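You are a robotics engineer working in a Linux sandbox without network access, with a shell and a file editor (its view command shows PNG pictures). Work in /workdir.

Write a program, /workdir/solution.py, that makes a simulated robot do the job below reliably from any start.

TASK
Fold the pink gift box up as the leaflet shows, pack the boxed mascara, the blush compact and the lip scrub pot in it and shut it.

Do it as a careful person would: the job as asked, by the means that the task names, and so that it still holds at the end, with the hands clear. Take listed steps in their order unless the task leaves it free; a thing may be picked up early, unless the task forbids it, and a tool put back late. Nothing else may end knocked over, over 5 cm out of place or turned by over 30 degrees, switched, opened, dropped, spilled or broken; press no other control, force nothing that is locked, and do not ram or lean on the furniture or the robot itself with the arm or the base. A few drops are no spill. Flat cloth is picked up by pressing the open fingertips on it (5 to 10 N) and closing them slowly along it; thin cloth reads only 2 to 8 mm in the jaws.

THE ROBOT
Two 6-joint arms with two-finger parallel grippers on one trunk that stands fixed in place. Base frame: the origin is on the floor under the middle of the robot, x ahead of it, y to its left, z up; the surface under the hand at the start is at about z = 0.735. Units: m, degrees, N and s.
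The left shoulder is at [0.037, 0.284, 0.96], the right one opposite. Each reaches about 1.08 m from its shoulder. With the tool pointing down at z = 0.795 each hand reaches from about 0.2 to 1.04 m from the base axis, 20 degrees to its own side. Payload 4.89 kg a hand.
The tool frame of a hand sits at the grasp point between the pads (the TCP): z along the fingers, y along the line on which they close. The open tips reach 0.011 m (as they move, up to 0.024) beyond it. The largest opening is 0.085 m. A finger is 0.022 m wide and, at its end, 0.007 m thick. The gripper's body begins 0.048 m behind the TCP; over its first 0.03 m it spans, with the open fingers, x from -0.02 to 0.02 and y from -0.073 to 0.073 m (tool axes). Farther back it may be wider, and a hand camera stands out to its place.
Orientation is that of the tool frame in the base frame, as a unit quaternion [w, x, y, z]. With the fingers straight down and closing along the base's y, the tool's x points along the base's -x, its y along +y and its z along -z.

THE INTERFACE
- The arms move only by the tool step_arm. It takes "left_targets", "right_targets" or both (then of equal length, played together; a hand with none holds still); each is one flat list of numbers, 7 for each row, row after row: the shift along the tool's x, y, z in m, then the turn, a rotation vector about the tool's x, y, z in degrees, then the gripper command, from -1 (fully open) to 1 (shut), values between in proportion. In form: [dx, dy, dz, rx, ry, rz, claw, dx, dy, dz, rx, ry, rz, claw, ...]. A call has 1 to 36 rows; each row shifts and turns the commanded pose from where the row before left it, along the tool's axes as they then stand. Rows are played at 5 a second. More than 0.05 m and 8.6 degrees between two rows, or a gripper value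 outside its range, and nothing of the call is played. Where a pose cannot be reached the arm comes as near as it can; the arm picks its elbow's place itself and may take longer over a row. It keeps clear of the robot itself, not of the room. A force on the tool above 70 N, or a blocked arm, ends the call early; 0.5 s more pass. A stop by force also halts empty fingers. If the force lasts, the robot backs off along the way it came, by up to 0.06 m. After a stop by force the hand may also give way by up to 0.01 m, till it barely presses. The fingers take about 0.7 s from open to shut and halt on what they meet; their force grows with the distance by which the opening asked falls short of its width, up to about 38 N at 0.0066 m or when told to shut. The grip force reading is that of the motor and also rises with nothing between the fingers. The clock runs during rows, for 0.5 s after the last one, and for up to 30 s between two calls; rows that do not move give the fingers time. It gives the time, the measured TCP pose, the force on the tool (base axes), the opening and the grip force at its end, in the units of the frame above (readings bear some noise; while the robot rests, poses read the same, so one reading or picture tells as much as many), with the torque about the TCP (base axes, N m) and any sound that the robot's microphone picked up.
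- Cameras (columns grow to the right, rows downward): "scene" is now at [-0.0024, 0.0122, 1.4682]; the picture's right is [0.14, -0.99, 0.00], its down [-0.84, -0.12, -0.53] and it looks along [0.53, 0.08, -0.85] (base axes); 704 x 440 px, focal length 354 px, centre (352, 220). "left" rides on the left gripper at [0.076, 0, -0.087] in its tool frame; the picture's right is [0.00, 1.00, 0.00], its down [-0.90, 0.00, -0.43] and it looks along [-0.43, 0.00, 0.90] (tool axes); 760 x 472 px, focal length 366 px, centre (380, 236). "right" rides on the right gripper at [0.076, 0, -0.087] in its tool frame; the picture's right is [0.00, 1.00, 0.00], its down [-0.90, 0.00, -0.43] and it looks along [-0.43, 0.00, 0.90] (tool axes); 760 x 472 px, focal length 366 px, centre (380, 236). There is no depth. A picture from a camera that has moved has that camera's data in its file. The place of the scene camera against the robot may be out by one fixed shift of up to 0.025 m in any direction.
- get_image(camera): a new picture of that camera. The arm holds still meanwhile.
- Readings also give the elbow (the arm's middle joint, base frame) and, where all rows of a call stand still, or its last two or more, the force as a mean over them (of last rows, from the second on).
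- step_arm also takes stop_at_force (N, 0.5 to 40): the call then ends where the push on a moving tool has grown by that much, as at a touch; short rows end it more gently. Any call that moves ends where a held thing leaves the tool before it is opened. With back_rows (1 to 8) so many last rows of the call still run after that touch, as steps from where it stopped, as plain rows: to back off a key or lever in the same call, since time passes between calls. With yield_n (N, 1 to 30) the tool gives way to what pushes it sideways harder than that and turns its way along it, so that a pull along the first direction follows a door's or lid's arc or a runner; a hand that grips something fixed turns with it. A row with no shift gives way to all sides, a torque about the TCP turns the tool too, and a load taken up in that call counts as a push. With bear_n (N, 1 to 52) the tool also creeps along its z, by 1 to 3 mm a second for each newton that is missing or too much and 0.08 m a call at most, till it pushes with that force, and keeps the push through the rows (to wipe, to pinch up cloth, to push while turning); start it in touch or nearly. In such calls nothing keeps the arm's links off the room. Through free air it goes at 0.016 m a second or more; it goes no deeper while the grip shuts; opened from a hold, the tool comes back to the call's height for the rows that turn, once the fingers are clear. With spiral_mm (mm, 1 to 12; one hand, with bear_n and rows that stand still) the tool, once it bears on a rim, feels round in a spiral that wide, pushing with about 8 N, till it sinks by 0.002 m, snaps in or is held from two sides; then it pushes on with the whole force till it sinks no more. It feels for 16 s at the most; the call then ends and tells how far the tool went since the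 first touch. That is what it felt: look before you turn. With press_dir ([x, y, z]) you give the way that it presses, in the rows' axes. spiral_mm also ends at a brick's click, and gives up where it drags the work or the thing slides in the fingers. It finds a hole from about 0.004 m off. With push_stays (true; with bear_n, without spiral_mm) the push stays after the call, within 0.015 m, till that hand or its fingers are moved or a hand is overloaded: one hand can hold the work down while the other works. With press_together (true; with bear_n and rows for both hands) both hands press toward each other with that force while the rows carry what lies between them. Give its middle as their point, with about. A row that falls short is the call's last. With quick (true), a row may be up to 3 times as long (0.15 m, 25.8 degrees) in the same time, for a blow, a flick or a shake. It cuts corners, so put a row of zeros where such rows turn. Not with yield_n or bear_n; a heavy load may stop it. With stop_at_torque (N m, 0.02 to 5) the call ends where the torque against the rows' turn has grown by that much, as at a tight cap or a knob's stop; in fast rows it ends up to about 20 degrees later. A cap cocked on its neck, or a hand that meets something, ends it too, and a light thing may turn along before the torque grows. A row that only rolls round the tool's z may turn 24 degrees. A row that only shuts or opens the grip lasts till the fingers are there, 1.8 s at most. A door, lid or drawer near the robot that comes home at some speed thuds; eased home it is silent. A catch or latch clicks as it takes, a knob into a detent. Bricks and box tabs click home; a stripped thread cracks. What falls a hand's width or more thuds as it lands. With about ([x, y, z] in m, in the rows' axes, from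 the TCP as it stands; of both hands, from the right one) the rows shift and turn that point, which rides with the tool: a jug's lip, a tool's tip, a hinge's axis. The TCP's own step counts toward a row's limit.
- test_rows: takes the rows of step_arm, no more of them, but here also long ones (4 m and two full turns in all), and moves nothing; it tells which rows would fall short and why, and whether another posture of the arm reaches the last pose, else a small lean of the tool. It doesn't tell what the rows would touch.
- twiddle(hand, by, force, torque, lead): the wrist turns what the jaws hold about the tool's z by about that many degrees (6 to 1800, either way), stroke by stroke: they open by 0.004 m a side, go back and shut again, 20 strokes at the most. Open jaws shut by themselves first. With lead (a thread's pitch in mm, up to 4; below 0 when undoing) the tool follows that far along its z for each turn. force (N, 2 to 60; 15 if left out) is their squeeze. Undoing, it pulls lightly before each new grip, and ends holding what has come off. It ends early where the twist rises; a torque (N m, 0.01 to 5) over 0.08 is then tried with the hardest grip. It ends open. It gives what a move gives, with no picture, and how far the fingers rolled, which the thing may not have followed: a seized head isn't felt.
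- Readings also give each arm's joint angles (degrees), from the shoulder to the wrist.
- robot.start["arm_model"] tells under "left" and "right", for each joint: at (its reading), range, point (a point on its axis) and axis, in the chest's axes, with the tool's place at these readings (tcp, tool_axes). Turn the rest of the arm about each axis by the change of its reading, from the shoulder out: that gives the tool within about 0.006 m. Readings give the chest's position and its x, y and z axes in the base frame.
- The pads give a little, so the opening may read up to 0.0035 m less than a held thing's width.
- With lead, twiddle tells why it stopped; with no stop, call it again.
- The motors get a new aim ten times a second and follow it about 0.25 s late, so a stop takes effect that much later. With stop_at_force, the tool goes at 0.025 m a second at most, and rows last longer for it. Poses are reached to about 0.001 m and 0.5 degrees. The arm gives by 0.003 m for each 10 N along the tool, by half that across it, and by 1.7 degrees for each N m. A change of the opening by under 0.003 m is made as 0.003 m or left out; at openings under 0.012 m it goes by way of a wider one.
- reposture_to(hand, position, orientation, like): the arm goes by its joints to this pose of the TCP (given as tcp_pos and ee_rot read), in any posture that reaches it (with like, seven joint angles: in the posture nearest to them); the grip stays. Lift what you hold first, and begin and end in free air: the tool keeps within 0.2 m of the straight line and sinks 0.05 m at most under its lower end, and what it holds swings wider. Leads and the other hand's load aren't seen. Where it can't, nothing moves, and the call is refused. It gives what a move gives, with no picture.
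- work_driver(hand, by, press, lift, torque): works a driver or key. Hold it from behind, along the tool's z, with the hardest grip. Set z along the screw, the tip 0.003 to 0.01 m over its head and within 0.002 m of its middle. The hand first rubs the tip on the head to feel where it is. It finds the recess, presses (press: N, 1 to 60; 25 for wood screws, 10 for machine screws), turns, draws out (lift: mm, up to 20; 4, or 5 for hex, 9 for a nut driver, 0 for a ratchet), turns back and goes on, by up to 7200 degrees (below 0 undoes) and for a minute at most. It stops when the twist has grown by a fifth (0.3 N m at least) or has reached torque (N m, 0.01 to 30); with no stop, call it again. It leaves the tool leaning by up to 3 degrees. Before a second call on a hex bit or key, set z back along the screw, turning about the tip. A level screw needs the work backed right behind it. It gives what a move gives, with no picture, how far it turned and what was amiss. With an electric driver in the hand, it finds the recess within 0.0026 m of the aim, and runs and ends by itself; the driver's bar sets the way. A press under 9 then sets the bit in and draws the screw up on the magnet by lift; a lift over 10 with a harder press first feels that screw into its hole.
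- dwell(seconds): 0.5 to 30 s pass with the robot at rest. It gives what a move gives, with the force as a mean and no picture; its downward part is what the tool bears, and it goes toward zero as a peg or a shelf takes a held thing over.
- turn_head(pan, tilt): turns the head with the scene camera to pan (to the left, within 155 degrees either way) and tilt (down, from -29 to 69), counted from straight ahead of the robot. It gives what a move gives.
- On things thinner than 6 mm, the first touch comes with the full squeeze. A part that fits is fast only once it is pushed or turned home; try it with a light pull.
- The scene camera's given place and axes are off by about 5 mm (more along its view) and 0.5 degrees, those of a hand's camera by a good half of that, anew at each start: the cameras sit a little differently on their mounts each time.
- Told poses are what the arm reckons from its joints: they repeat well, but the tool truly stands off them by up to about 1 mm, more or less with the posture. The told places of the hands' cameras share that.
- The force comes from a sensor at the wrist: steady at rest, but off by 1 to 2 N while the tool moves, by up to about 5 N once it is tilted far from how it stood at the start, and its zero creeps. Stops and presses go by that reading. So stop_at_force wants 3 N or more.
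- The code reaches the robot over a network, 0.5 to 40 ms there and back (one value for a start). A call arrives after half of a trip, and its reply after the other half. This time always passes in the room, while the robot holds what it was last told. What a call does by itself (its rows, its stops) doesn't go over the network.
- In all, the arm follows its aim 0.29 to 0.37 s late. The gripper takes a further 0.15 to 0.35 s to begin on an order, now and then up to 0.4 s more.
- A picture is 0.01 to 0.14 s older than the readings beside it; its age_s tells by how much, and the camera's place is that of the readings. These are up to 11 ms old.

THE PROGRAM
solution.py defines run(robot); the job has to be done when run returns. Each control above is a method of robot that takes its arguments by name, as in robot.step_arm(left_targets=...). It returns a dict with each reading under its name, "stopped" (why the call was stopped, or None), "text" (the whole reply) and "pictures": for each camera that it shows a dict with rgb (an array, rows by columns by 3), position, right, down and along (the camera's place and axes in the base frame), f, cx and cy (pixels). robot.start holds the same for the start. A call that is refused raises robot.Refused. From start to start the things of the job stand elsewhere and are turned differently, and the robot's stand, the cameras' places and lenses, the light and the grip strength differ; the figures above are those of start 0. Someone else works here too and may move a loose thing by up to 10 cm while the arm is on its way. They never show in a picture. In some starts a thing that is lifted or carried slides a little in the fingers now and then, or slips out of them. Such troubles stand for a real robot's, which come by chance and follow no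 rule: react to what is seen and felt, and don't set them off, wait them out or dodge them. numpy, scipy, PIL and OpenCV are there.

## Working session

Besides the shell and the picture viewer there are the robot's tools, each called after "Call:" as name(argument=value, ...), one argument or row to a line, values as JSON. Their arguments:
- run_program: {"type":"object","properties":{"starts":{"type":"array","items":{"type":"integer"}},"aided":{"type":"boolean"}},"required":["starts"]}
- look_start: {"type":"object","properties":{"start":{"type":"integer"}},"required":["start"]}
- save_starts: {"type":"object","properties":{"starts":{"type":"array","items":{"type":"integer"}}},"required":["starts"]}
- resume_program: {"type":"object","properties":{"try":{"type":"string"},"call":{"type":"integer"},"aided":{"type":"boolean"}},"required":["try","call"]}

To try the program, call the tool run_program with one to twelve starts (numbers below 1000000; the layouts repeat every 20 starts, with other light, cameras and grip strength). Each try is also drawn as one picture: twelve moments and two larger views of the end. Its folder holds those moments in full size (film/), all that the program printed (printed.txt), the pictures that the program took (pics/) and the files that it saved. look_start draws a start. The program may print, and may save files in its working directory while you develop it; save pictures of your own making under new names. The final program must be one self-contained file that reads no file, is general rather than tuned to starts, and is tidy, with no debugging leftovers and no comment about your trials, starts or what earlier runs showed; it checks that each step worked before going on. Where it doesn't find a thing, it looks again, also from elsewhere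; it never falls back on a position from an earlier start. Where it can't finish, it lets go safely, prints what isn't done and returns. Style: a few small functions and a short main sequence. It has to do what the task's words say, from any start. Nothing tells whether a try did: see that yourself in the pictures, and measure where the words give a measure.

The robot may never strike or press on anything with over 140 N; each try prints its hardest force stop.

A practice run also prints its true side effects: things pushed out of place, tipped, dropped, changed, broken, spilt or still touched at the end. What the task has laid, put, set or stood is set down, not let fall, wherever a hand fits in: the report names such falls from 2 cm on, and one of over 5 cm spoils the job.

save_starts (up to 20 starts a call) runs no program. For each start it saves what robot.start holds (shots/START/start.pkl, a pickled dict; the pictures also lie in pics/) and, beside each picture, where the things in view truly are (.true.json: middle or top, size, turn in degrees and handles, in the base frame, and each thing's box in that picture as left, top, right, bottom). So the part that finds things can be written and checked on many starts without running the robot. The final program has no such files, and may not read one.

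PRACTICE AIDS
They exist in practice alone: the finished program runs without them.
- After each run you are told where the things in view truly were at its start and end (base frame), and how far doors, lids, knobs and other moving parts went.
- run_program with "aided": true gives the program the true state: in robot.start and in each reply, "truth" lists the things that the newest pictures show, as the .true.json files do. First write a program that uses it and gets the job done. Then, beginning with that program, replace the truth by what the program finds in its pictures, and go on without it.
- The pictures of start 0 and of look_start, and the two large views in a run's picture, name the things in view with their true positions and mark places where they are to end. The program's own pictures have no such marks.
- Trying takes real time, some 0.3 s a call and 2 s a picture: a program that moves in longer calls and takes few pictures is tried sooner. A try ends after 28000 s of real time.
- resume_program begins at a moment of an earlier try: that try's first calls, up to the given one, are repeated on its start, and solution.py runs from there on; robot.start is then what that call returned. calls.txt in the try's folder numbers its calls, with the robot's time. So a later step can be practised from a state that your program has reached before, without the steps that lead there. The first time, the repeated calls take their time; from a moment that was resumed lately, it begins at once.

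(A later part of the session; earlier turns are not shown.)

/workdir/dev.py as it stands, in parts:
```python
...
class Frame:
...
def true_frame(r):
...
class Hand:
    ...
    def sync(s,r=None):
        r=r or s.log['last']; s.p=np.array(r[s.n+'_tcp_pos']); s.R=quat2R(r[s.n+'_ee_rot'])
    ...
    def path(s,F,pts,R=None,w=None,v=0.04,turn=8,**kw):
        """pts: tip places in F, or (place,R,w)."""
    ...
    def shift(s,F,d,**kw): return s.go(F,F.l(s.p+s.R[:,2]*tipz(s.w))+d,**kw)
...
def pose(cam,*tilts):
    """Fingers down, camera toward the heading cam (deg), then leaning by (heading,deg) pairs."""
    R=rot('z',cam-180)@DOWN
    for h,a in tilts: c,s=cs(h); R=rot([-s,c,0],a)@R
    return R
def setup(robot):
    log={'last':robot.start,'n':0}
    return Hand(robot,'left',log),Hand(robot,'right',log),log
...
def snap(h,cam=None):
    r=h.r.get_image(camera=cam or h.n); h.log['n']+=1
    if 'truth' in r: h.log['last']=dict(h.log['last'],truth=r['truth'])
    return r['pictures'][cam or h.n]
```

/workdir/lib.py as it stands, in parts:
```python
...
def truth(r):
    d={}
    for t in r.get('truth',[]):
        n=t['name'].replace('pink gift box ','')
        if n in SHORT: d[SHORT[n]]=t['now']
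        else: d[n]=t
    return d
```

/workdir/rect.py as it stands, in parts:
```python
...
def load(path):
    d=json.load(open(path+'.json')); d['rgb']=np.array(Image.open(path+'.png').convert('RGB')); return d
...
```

View /workdir/start0/pics/000_scene.png

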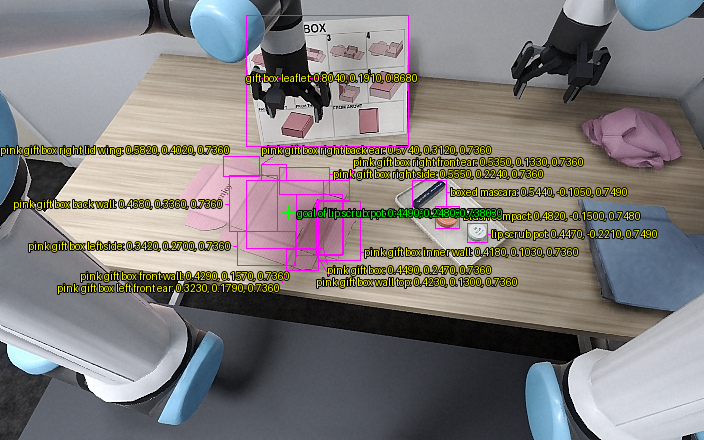

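View /workdir/v/tops.png

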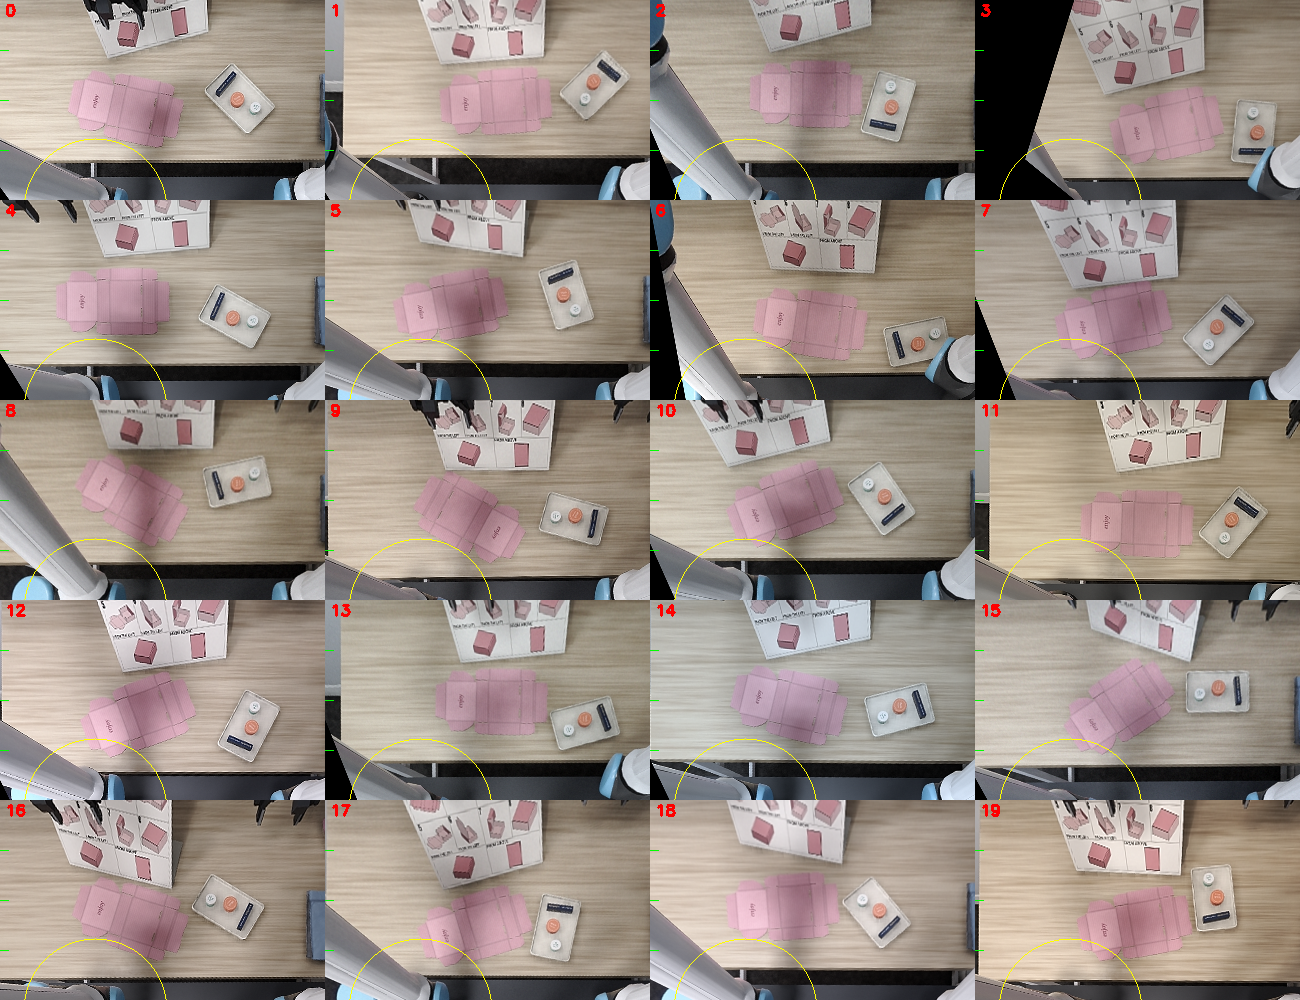

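```bash
cd /workdir; cat reachmap.py; python -c "
import json,pickle
import numpy as np
for s in range(20):
    d=json.load(open(f'shots/{s}/pics/000_scene.true.json')) if False else None
import glob
print(sorted(glob.glob('shots/0/*'))+sorted(glob.glob('shots/0/pics/*')))
d=json.load(open(sorted(glob.glob('shots/0/pics/*scene*true.json'))[0]))
for k,v in d.items():
    if isinstance(v,list):
        for t in v: print(t)
    else: print(k,v)
p=pickle.load(open('shots/0/start.pkl','rb')); print(p.keys()); print(p['arm_model'])
"; ls runs/027_start19; cat runs/027_start19/calls.txt | tail -5
```

```text
from ops import *
def minx(robot,L,R,cfg,y0,yaw=0,x0=0.56):
    F=Frame((x0,y0),yaw); kw={}
    for h,(q,Rq) in zip((L,R),cfg):
        Rw=F.R@Rq; p=F.w(q)-Rw[:,2]*0.0235; rv=np.degrees(Rot.from_matrix(h.R.T@Rw).as_rotvec())
        mid=h.p+[0,0,0]
        rows=[[0,0,0,*rv,-1],[*(Rw.T@(p-h.p)),0,0,0,-1]]+[[*(Rw.T@[-0.01,0,0]),0,0,0,-1]]*30
        kw[h.n+'_targets']=[float(x) for r in rows for x in r]
    t=robot.test_rows(**kw)['text']
    ms=[(int(m.group(1)),m.group(2)) for m in re.finditer(r'row (\d+): ([^;)]*)',t) if int(m.group(1))>1]
    if not ms: return 'ok' if 'short' not in t else t[:150]
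    n,why=min(ms); return f"{x0-0.01*(n-3):.2f}"+('b' if 'body' in why else 'o' if 'other' in why else '?')
['shots/0/pics', 'shots/0/start.pkl', 'shots/0/pics/000_left.json', 'shots/0/pics/000_left.png', 'shots/0/pics/000_left.true.json', 'shots/0/pics/000_right.json', 'shots/0/pics/000_right.png', 'shots/0/pics/000_right.true.json', 'shots/0/pics/000_scene.json', 'shots/0/pics/000_scene.png', 'shots/0/pics/000_scene.true.json']
time_s 0.0
{'name': 'pink gift box', 'centre': [0.449, 0.247, 0.736], 'size': [0.168, 0.133, 0.003], 'yaw': -12.0, 'tilt': 0, 'foot_top_z': [0.735, 0.738], 'box': [246, 180, 323, 248]}
{'name': 'boxed mascara', 'centre': [0.544, -0.105, 0.749], 'size': [0.104, 0.02, 0.02], 'yaw': -40.0, 'tilt': 0, 'foot_top_z': [0.739, 0.759], 'box': [412, 180, 446, 210]}
{'name': 'pink gift box inside', 'top': [0.449, 0.248, 0.738], 'size': [0.141, 0.096], 'yaw': -12.0}
{'name': 'blush compact', 'centre': [0.482, -0.15, 0.748], 'size': [0.054, 0.054, 0.019], 'yaw': -57.0, 'tilt': 0, 'foot_top_z': [0.739, 0.758], 'box': [435, 206, 459, 228]}
{'name': 'lip scrub pot', 'centre': [0.447, -0.221, 0.749], 'size': [0.041, 0.041, 0.021], 'yaw': -36.0, 'tilt': 0, 'foot_top_z': [0.739, 0.76], 'box': [467, 223, 487, 242]}
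{'name': 'pink gift box right side', 'centre': [0.555, 0.224, 0.736], 'moves': 'turns', 'axis': [-0.21, -0.98, 0.0], 'pivot': [0.531, 0.229, 0.736], 'now': -0.0, 'shut_open': [90.0, 0.0], 'box': [279, 167, 329, 194]}
{'name': 'pink gift box right front ear', 'centre': [0.535, 0.133, 0.736], 'handles': [[0.526, 0.112, 0.736]], 'moves': 'turns', 'axis': [-0.98, 0.21, 0.0], 'pivot': [0.542, 0.162, 0.736], 'now': -0.0, 'shut_open': [90.0, 0.0], 'box': [323, 180, 349, 200]}
{'name': 'pink gift box front wall', 'centre': [0.429, 0.157, 0.736], 'moves': 'turns', 'axis': [-0.98, 0.21, 0.0], 'pivot': [0.435, 0.182, 0.736], 'now': -0.0, 'shut_open': [90.0, 0.0], 'box': [296, 194, 342, 255]}
{'name': 'pink gift box right back ear', 'centre': [0.574, 0.312, 0.736], 'handles': [[0.574, 0.334, 0.736]], 'moves': 'turns', 'axis': [0.98, -0.21, 0.0], 'pivot': [0.569, 0.285, 0.736], 'now': 0.0, 'shut_open': [90.0, 0.0], 'box': [261, 164, 286, 180]}
{'name': 'pink gift box wall top', 'centre': [0.423, 0.13, 0.736], 'moves': 'turns', 'axis': [-0.98, 0.21, 0.0], 'pivot': [0.424, 0.134, 0.736], 'now': -0.0, 'shut_open': [90.0, 0.0], 'box': [316, 200, 343, 254]}
{'name': 'pink gift box back wall', 'centre': [0.468, 0.336, 0.736], 'moves': 'turns', 'axis': [0.98, -0.21, 0.0], 'pivot': [0.463, 0.312, 0.736], 'now': -0.0, 'shut_open': [90.0, 0.0], 'box': [229, 175, 277, 231]}
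{'name': 'pink gift box inner wall', 'centre': [0.418, 0.103, 0.736], 'handles': [[0.414, 0.088, 0.736]], 'moves': 'turns', 'axis': [-0.98, 0.21, 0.0], 'pivot': [0.423, 0.127, 0.736], 'now': 0.0, 'shut_open': [90.0, 0.0], 'box': [318, 201, 360, 260]}
{'name': 'pink gift box left side', 'centre': [0.342, 0.27, 0.736], 'moves': 'turns', 'axis': [0.21, 0.98, 0.0], 'pivot': [0.367, 0.264, 0.736], 'now': -0.0, 'shut_open': [90.0, 0.0], 'box': [237, 231, 295, 265]}
{'name': 'pink gift box left front ear', 'centre': [0.323, 0.179, 0.736], 'handles': [[0.328, 0.155, 0.736]], 'moves': 'turns', 'axis': [-0.98, 0.21, 0.0], 'pivot': [0.328, 0.208, 0.736], 'now': -0.0, 'shut_open': [90.0, 0.0], 'box': [286, 249, 318, 270]}
{'name': 'gift box leaflet', 'centre': [0.804, 0.191, 0.868], 'size': [0.42, 0.193, 0.265], 'yaw': -75.0, 'tilt': 0, 'foot_top_z': [0.735, 1.0], 'box': [246, 15, 408, 146]}
{'name': 'pink gift box right lid wing', 'centre': [0.582, 0.402, 0.736], 'handles': [[0.599, 0.41, 0.736]], 'moves': 'turns', 'axis': [-0.21, -0.98, 0.0], 'pivot': [0.564, 0.403, 0.736], 'now': 0.0, 'shut_open': [90.0, 0.0], 'box': [223, 156, 259, 176]}
dict_keys(['stopped', 'text', 'clock', 'left_tcp_pos', 'left_ee_rot', 'left_contact_force', 'left_moment', 'left_gripper_width', 'left_grasp_force', 'left_joint angles', 'left_elbow', 'right_tcp_pos', 'right_ee_rot', 'right_contact_force', 'right_moment', 'right_gripper_width', 'right_grasp_force', 'right_joint angles', 'right_elbow', 'chest position', 'chest axes', 'head pan, tilt', 'pictures', 'arm_model'])
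{'left': {'at': [9.65, 3.82, 0.0, 108.53, 112.37, 89.96, 9.62], 'range': [[-170.0, 170.0], [-95.0, 112.0], [0.0, 0.0], [2.0, 164.0], [-66.0, 273.0], [-170.0, 170.0], [-175.0, 175.0]], 'point': [[0.06, 0.42, 0.0], [0.0369, 0.284, 0.0], [0.0369, 0.284, 0.0], [0.0867, 0.4083, 0.4241], [0.4442, 0.3475, 0.275], [0.4229, 0.2223, 0.275], [0.5215, 0.2055, 0.175]], 'axis': [[0.0, 0.0, -1.0], [0.1677, 0.9858, 0.0], [0.0, 0.0, 0.0], [0.1677, 0.9858, 0.0], [-0.1677, -0.9858, 0.0], [0.9858, -0.1677, 0.0004], [-0.0003, 0.0008, 1.0]], 'slides': [False, False, False, False, False, False, False], 'tcp': [0.5215, 0.2054, 0.033], 'tool_axes': [[-1.0, 0.0006, -0.0003], [0.0006, 1.0, -0.0008], [0.0003, -0.0008, -1.0]]}, 'right': {'at': [1.72, 8.25, 0.0, 96.99, 105.18, 89.95, 1.81], 'range': [[-170.0, 170.0], [-95.0, 112.0], [0.0, 0.0], [2.0, 164.0], [-66.0, 273.0], [-170.0, 170.0], [-175.0, 175.0]], 'point': [[0.06, -0.42, 0.0], [0.0559, -0.2821, 0.0], [0.0559, -0.2821, 0.0], [0.1207, -0.4112, 0.4206], [0.4988, -0.3998, 0.3176], [0.495, -0.2729, 0.3176], [0.5948, -0.2698, 0.2175]], 'axis': [[0.0, 0.0, 1.0], [-0.0301, 0.9995, 0.0], [0.0, 0.0, 0.0], [-0.0301, 0.9995, 0.0], [0.0301, -0.9995, 0.0], [-0.9995, -0.0301, 0.0009], [-0.001, 0.0009, -1.0]], 'slides': [False, False, False, False, False, False, False], 'tcp': [0.5947, -0.2696, 0.0755], 'tool_axes': [[-1.0, 0.0016, 0.001], [0.0016, 1.0, 0.0009], [-0.001, 0.0009, -1.0]]}}
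calls.txt
film
film.png
pics
printed.txt
solution.py
117 275.5 s dwell
118 277.1 s step_arm
119 278.1 s step_arm
120 279.1 s step_arm
121 279.1 s get_image
```

```bash
cd /workdir; cat > layouts.py <<'E'
import json,numpy as np,pickle
def layout(s):
    d=json.load(open(f'/workdir/shots/{s}/pics/000_scene.true.json'))
    L=[v for v in d.values() if isinstance(v,list)][0]
    return {t['name']:t for t in L}
if __name__=='__main__':
  for s in range(20):
    T=layout(s); b=T['pink gift box']; l=T.get('gift box leaflet'); m=T.get('boxed mascara'); c=T.get('blush compact'); p=T.get('lip scrub pot')
    st=pickle.load(open(f'shots/{s}/start.pkl','rb'))
    print(s,'box',b['centre'][:2],b['yaw'],'leaf',l['centre'][:2],l['yaw'],'m',m['centre'][:2],m['yaw'],'c',c['centre'][:2],'p',p and p['centre'][:2],'chest',np.round(st['chest position'],3).tolist(),'head',st['head pan, tilt'], [n for n in T if 'gift' not in n and n not in('boxed mascara','blush compact','lip scrub pot')])
E
python layouts.py
```

```text
0 box [0.449, 0.247] -12.0 leaf [0.804, 0.191] -75.0 m [0.544, -0.105] -40.0 c [0.482, -0.15] p [0.447, -0.221] chest [-0.0, -0.0, 0.96] head [8.2, 57.7] []
1 box [0.518, 0.07] 4.0 leaf [0.777, 0.146] -86.0 m [0.63, -0.332] -130.0 c [0.585, -0.27] p [0.514, -0.235] chest [-0.0, 0.0, 0.96] head [-6.8, 53.1] ['spares tray']
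2 box [0.513, 0.132] -1.0 leaf [0.825, 0.151] -75.0 m [0.381, -0.121] 78.0 c [0.451, -0.155] p [0.529, -0.151] chest [0.0, -0.0, 0.96] head [-8.4, 57.0] ['spares tray']
3 box [0.416, -0.017] 12.0 leaf [0.676, 0.106] -76.0 m [0.295, -0.309] 89.0 c [0.37, -0.329] p [0.446, -0.312] chest [-0.0, -0.0, 0.96] head [-39.4, 68.7] ['folded shorts']Traceback (most recent call last):
  File "/workdir/layouts.py", line 10, in <module>
    print(s,'box',b['centre'][:2],b['yaw'],'leaf',l['centre'][:2],l['yaw'],'m',m['centre'][:2],m['yaw'],'c',c['centre'][:2],'p',p and p['centre'][:2],'chest',np.round(st['chest position'],3).tolist(),'head',st['head pan, tilt'], [n for n in T if 'gift' not in n and n not in('boxed mascara','blush compact','lip scrub pot')])
                                                  ~^^^^^^^^^^
TypeError: 'NoneType' object is not subscriptable
```

View /workdir/runs/039_start19/film.png

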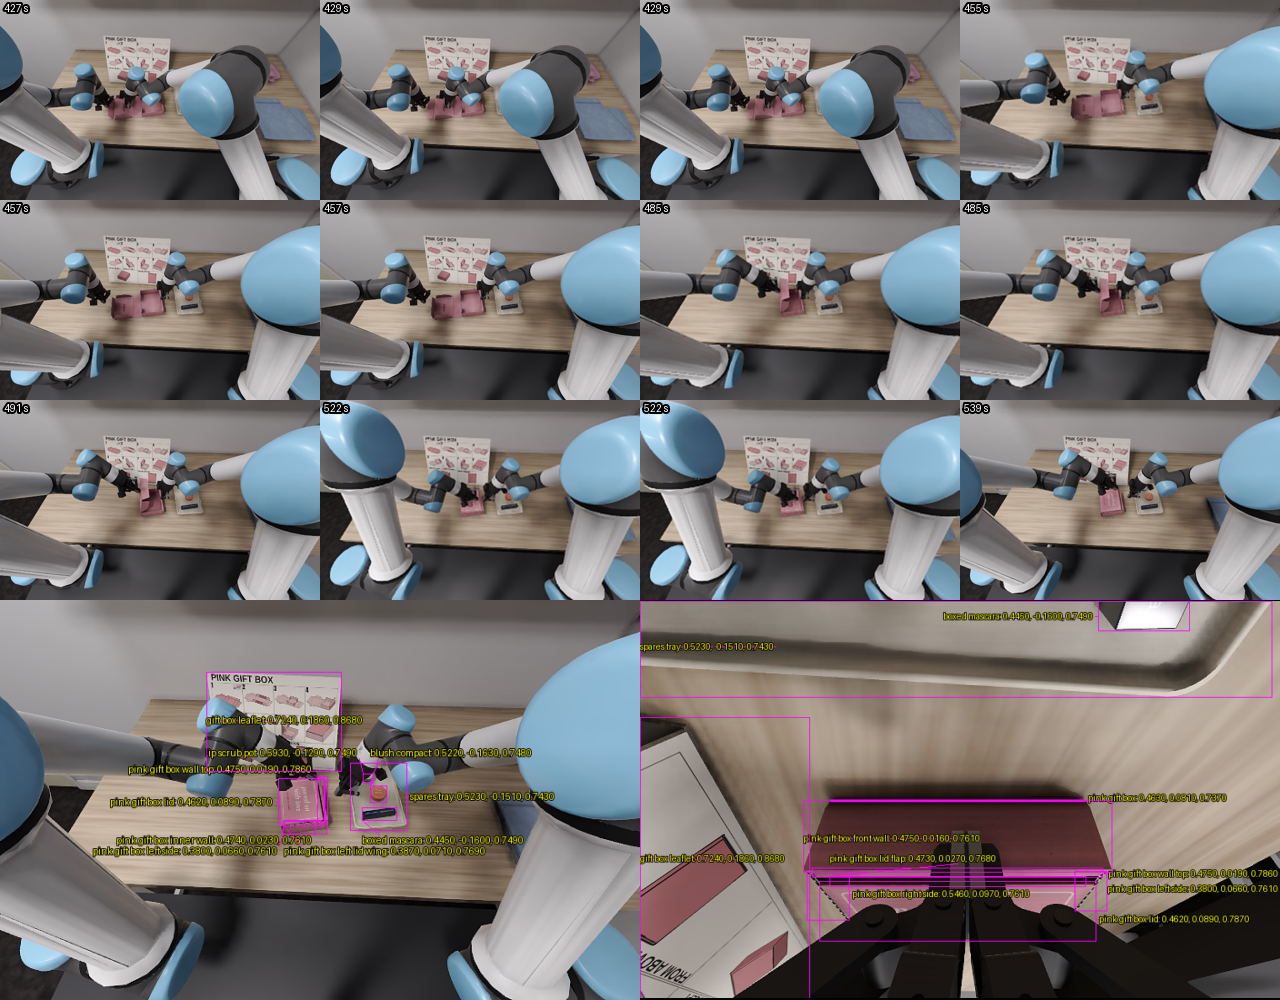

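```bash
cd /workdir; cat > layouts.py <<'E'
import json,numpy as np,pickle,glob
def layout(s):
    T={}
    for f in glob.glob(f'/workdir/shots/{s}/pics/*.true.json'):
        d=json.load(open(f))
        for t in [v for v in d.values() if isinstance(v,list)][0]: T[t['name']]=t
    return T
if __name__=='__main__':
  for s in range(20):
    T=layout(s); g=lambda n: (T[n]['centre'][:2],T[n]['yaw']) if n in T else None
    st=pickle.load(open(f'shots/{s}/start.pkl','rb'))
    print(s,'box',g('pink gift box'),'leaf',g('gift box leaflet'),'m',g('boxed mascara'),'c',g('blush compact'),'p',g('lip scrub pot'),'tray',g('spares tray'),st['head pan, tilt'],np.round(st['left_tcp_pos'],2).tolist(),np.round(st['right_tcp_pos'],2).tolist())
  print({n:t.get('size') for s in range(20) for n,t in layout(s).items() if 'size' in t})
E
python layouts.py
```

```text
0 box ([0.449, 0.247], -12.0) leaf ([0.804, 0.191], -75.0) m ([0.544, -0.105], -40.0) c ([0.482, -0.15], -57.0) p ([0.447, -0.221], -36.0) tray None [8.2, 57.7] [0.52, 0.21, 0.99] [0.59, -0.27, 1.04]
1 box ([0.518, 0.07], 4.0) leaf ([0.777, 0.146], -86.0) m ([0.63, -0.332], -130.0) c ([0.585, -0.27], -147.0) p ([0.514, -0.235], -126.0) tray ([0.575, -0.277], -135.0) [-6.8, 53.1] [0.56, 0.05, 1.06] [0.6, -0.46, 1.05]
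2 box ([0.513, 0.132], -1.0) leaf ([0.825, 0.151], -75.0) m ([0.381, -0.121], 78.0) c ([0.451, -0.155], 61.0) p ([0.529, -0.151], 82.0) tray ([0.456, -0.144], 73.0) [-8.4, 57.0] [0.68, 0.17, 1.01] [0.52, -0.28, 1.06]
3 box ([0.416, -0.017], 12.0) leaf ([0.676, 0.106], -76.0) m ([0.295, -0.309], 89.0) c ([0.37, -0.329], 72.0) p ([0.446, -0.312], 93.0) tray None [-39.4, 68.7] [0.65, 0.05, 0.99] [0.57, -0.56, 1.0]
4 box ([0.496, 0.27], 0.0) leaf None m ([0.467, -0.092], -24.0) c ([0.42, -0.153], -41.0) p ([0.407, -0.231], -20.0) tray None [3.5, 56.3] [0.51, 0.34, 1.03] [0.63, -0.17, 1.07]
5 box ([0.477, 0.245], 11.0) leaf ([0.791, 0.2], -98.0) m ([0.583, -0.146], -67.0) c ([0.507, -0.158], -84.0) p ([0.444, -0.205], -63.0) tray None [-2.1, 56.1] [0.57, 0.28, 1.0] [0.59, -0.25, 1.07]
6 box ([0.394, 0.101], -9.0) leaf ([0.706, 0.096], -93.0) m ([0.302, -0.2], 16.0) c ([0.305, -0.277], -1.0) p ([0.345, -0.345], 20.0) tray None [-15.8, 63.6] [0.65, 0.09, 1.0] [0.54, -0.58, 1.07]
7 box ([0.433, 0.191], 12.0) leaf ([0.668, 0.203], -84.0) m ([0.433, -0.228], -130.0) c ([0.388, -0.166], -147.0) p ([0.318, -0.131], -126.0) tray None [-3.8, 60.8] [0.54, 0.15, 1.04] [0.71, -0.31, 0.97]
8 box ([0.478, 0.229], -29.0) leaf ([0.8, 0.155], -90.0) m ([0.546, -0.075], 17.0) c ([0.549, -0.152], 0.0) p ([0.59, -0.219], 21.0) tray ([0.561, -0.151], 12.0) [-2.8, 56.7] [0.71, 0.27, 0.98] [0.59, -0.26, 0.98]
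9 box ([0.463, 0.259], 151.0) leaf ([0.726, 0.099], -91.0) m ([0.401, -0.282], 169.0) c ([0.433, -0.212], 152.0) p ([0.428, -0.134], 173.0) tray ([0.422, -0.207], 164.0) [1.8, 58.1] [0.53, 0.18, 1.01] [0.57, -0.31, 0.98]
10 box ([0.476, 0.203], 20.0) leaf ([0.75, 0.297], -76.0) m ([0.41, -0.176], 130.0) c ([0.479, -0.142], 113.0) p ([0.525, -0.078], 134.0) tray None [-5.1, 59.3] [0.53, 0.28, 0.98] [0.69, -0.31, 1.0]
11 box ([0.42, 0.099], -2.0) leaf ([0.751, 0.042], -81.0) m ([0.48, -0.282], -125.0) c ([0.43, -0.224], -142.0) p ([0.357, -0.196], -121.0) tray ([0.421, -0.232], -130.0) [0.1, 60.2] [0.55, 0.12, 1.06] [0.47, -0.31, 1.05]
12 box ([0.443, 0.194], 20.0) leaf ([0.722, 0.109], -82.0) m ([0.308, -0.165], 67.0) c ([0.369, -0.211], 50.0) p ([0.447, -0.223], 71.0) tray ([0.377, -0.202], 62.0) [-3.1, 60.7] [0.58, 0.3, 1.06] [0.53, -0.18, 1.07]
13 box ([0.483, 0.084], -1.0) leaf ([0.754, 0.061], -85.0) m ([0.41, -0.311], -160.0) c ([0.402, -0.235], -177.0) p ([0.358, -0.17], -156.0) tray None [-8.3, 58.3] [0.54, 0.13, 1.01] [0.6, -0.47, 1.02]
14 box ([0.458, 0.189], -13.0) leaf None m ([0.463, -0.273], -160.0) c ([0.455, -0.196], -177.0) p ([0.411, -0.131], -156.0) tray ([0.443, -0.197], -165.0) [-5.0, 58.7] [0.51, 0.24, 1.06] [0.61, -0.25, 0.98]
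15 box ([0.507, 0.179], 33.0) leaf None m ([0.532, -0.254], -175.0) c ([0.543, -0.178], 168.0) p ([0.517, -0.104], -171.0) tray ([0.531, -0.176], -180.0) [-5.0, 56.0] [0.53, 0.18, 1.05] [0.57, -0.21, 0.99]
16 box ([0.422, 0.222], -18.0) leaf ([0.695, 0.286], -104.0) m ([0.433, -0.187], 154.0) c ([0.482, -0.128], 137.0) p ([0.498, -0.051], 158.0) tray ([0.473, -0.12], 149.0) [8.2, 58.3] [0.49, 0.28, 1.05] [0.52, -0.2, 1.02]
17 box ([0.41, 0.139], 17.0) leaf ([0.693, 0.144], -74.0) m ([0.464, -0.153], -97.0) c ([0.392, -0.126], -114.0) p ([0.314, -0.136], -93.0) tray ([0.387, -0.137], -102.0) [11.3, 62.0] [0.61, 0.27, 1.02] [0.53, -0.19, 1.05]
18 box ([0.496, 0.207], 5.0) leaf ([0.803, 0.21], -101.0) m ([0.405, -0.169], 135.0) c ([0.471, -0.129], 118.0) p ([0.511, -0.061], 139.0) tray ([0.465, -0.118], 130.0) [2.1, 57.0] [0.66, 0.28, 1.06] [0.64, -0.15, 1.06]
19 box ([0.432, 0.113], 10.0) leaf ([0.724, 0.186], -92.0) m ([0.445, -0.16], 102.0) c ([0.522, -0.163], 85.0) p ([0.593, -0.129], 106.0) tray ([0.523, -0.151], 97.0) [2.3, 57.2] [0.52, 0.2, 1.05] [0.52, -0.2, 1.07]
{'pink gift box': [0.168, 0.133, 0.003], 'boxed mascara': [0.104, 0.02, 0.02], 'pink gift box inside': [0.141, 0.096], 'blush compact': [0.054, 0.054, 0.019], 'lip scrub pot': [0.041, 0.041, 0.021], 'gift box leaflet': [0.42, 0.193, 0.265], 'spares tray': [0.16, 0.25, 0.016], 'folded shorts': [0.317, 0.278, 0.016]}
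```

```bash
cd /workdir
python -c "
from PIL import Image
fs=['runs/002_start0/pics/016_left.png','runs/002_start0/pics/021_left.png']
import glob
fs+=sorted(glob.glob('runs/027_start19/pics/*left.png'))[-1:]+sorted(glob.glob('runs/028_start19/pics/*right.png'))[-1:]
print(fs)
im=Image.new('RGB',(1520,944))
for i,f in enumerate(fs): im.paste(Image.open(f),((i%2)*760,(i//2)*472))
im.save('v/m.png')"
```

```text
['runs/002_start0/pics/016_left.png', 'runs/002_start0/pics/021_left.png', 'runs/027_start19/pics/005_left.png', 'runs/028_start19/pics/163_right.png']
```

View /workdir/v/m.png

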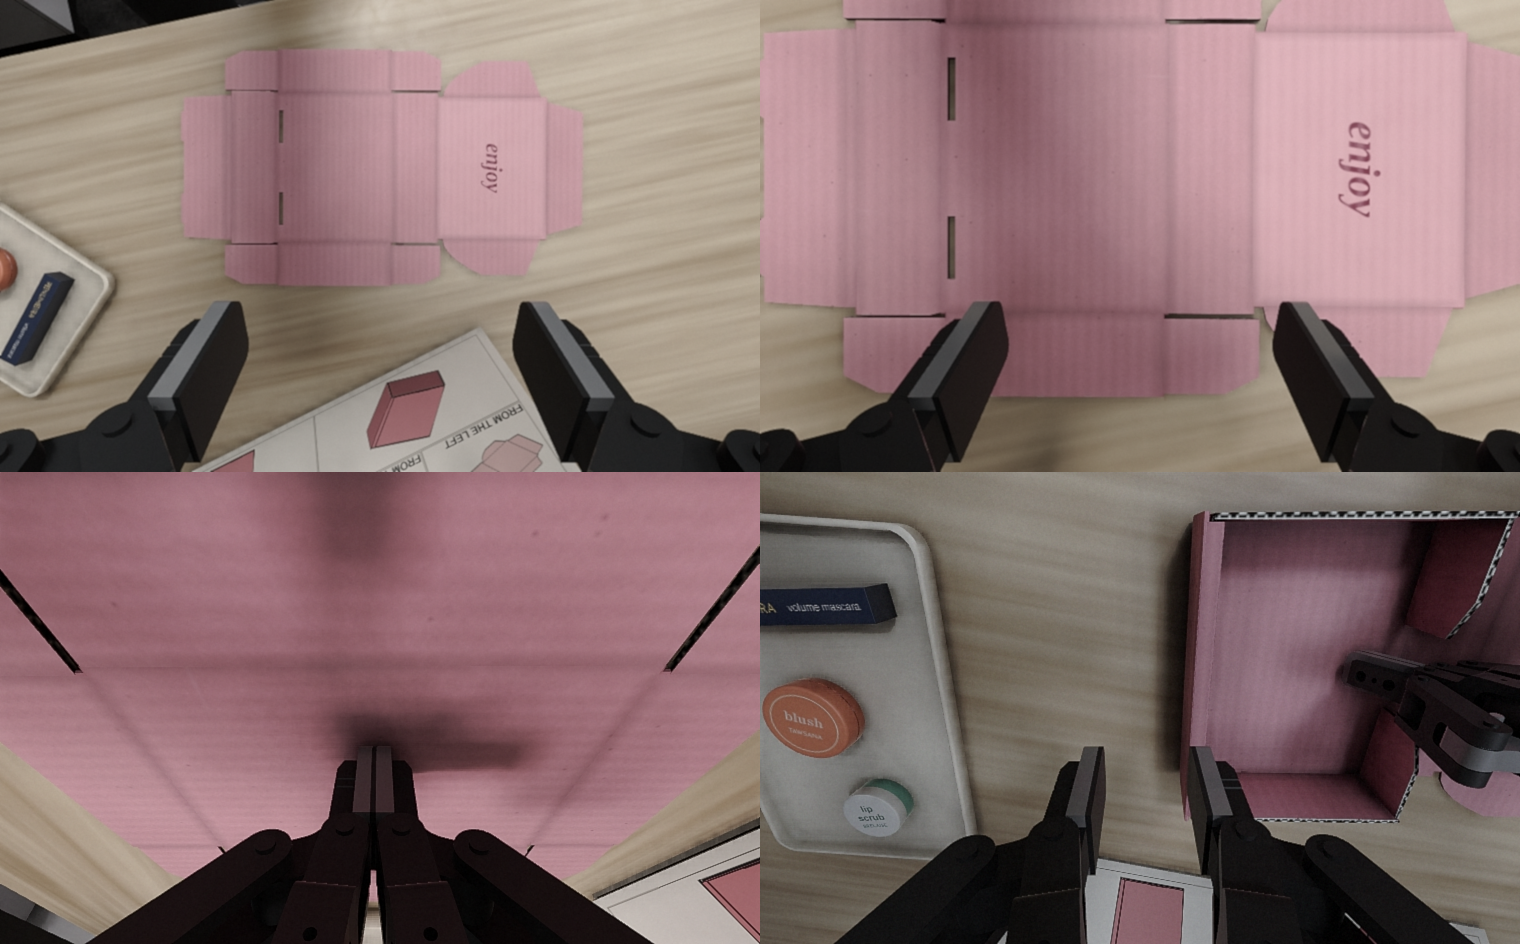

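```bash
cd /workdir; python -c "
from layouts import *
print({tuple(layout(s)['pink gift box']['foot_top_z']) for s in range(20)})"
cat > solution.py <<'E'
import sys; sys.path.insert(0,'/workdir')
from ops import *
import pickle
def run(robot):
    L,R,log=setup(robot); W=Frame((0,0),0); out=[]
    def shot(h,tag):
        p=snap(h); out.append(dict(tag=tag,hand=h.n,pic=p,truth=log['last'].get('truth'),w=h.w))
    def go(h,*a,**k):
        try: h.go(*a,**k)
        except RuntimeError: h.sync()
    T0=truth(robot.start); F=true_frame(robot.start)
    for h in (L,R): h.shift(W,[0,0,0.1],w=0)
    go(L,W,[0.46,0.28,0.45],pose(180,(0,12))); go(R,W,[0.46,-0.22,0.45],pose(180,(0,12)))
    shot(L,'survey'); shot(R,'survey')
    go(R,W,[0.42,-0.4,0.3],pose(180))
    C=Frame(F.o[:2],0)
    for h,park in ((L,[0.42,0.55,0.3]),(R,None)):
        for q,P in (([-0.02,0,0.25],pose(180)),([0,0.03,0.19],pose(90)),([0,0,0.13],pose(180)),([0,-0.03,0.19],pose(-90)),([0,-0.08,0.12],pose(-90,(-90,22)))):
            if h is L and q[1]<-0.05: q,P=[0,0.08,0.15],pose(180,(90,22))
            go(h,C,q,P); shot(h,'cal')
        if park: go(h,W,park,pose(180))
    go(R,C,[0,-0.1,0.2],pose(180))
    c=T0['blush compact']['centre']; C=Frame(c[:2],0)
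    for q in ([0,0,0.25],[0.02,0,0.12]):
        go(R,C,q,pose(180),0.07); shot(R,'tray')
    pickle.dump(out,open('views.pkl','wb'))
E
```

```text
{(0.735, 0.738)}
```

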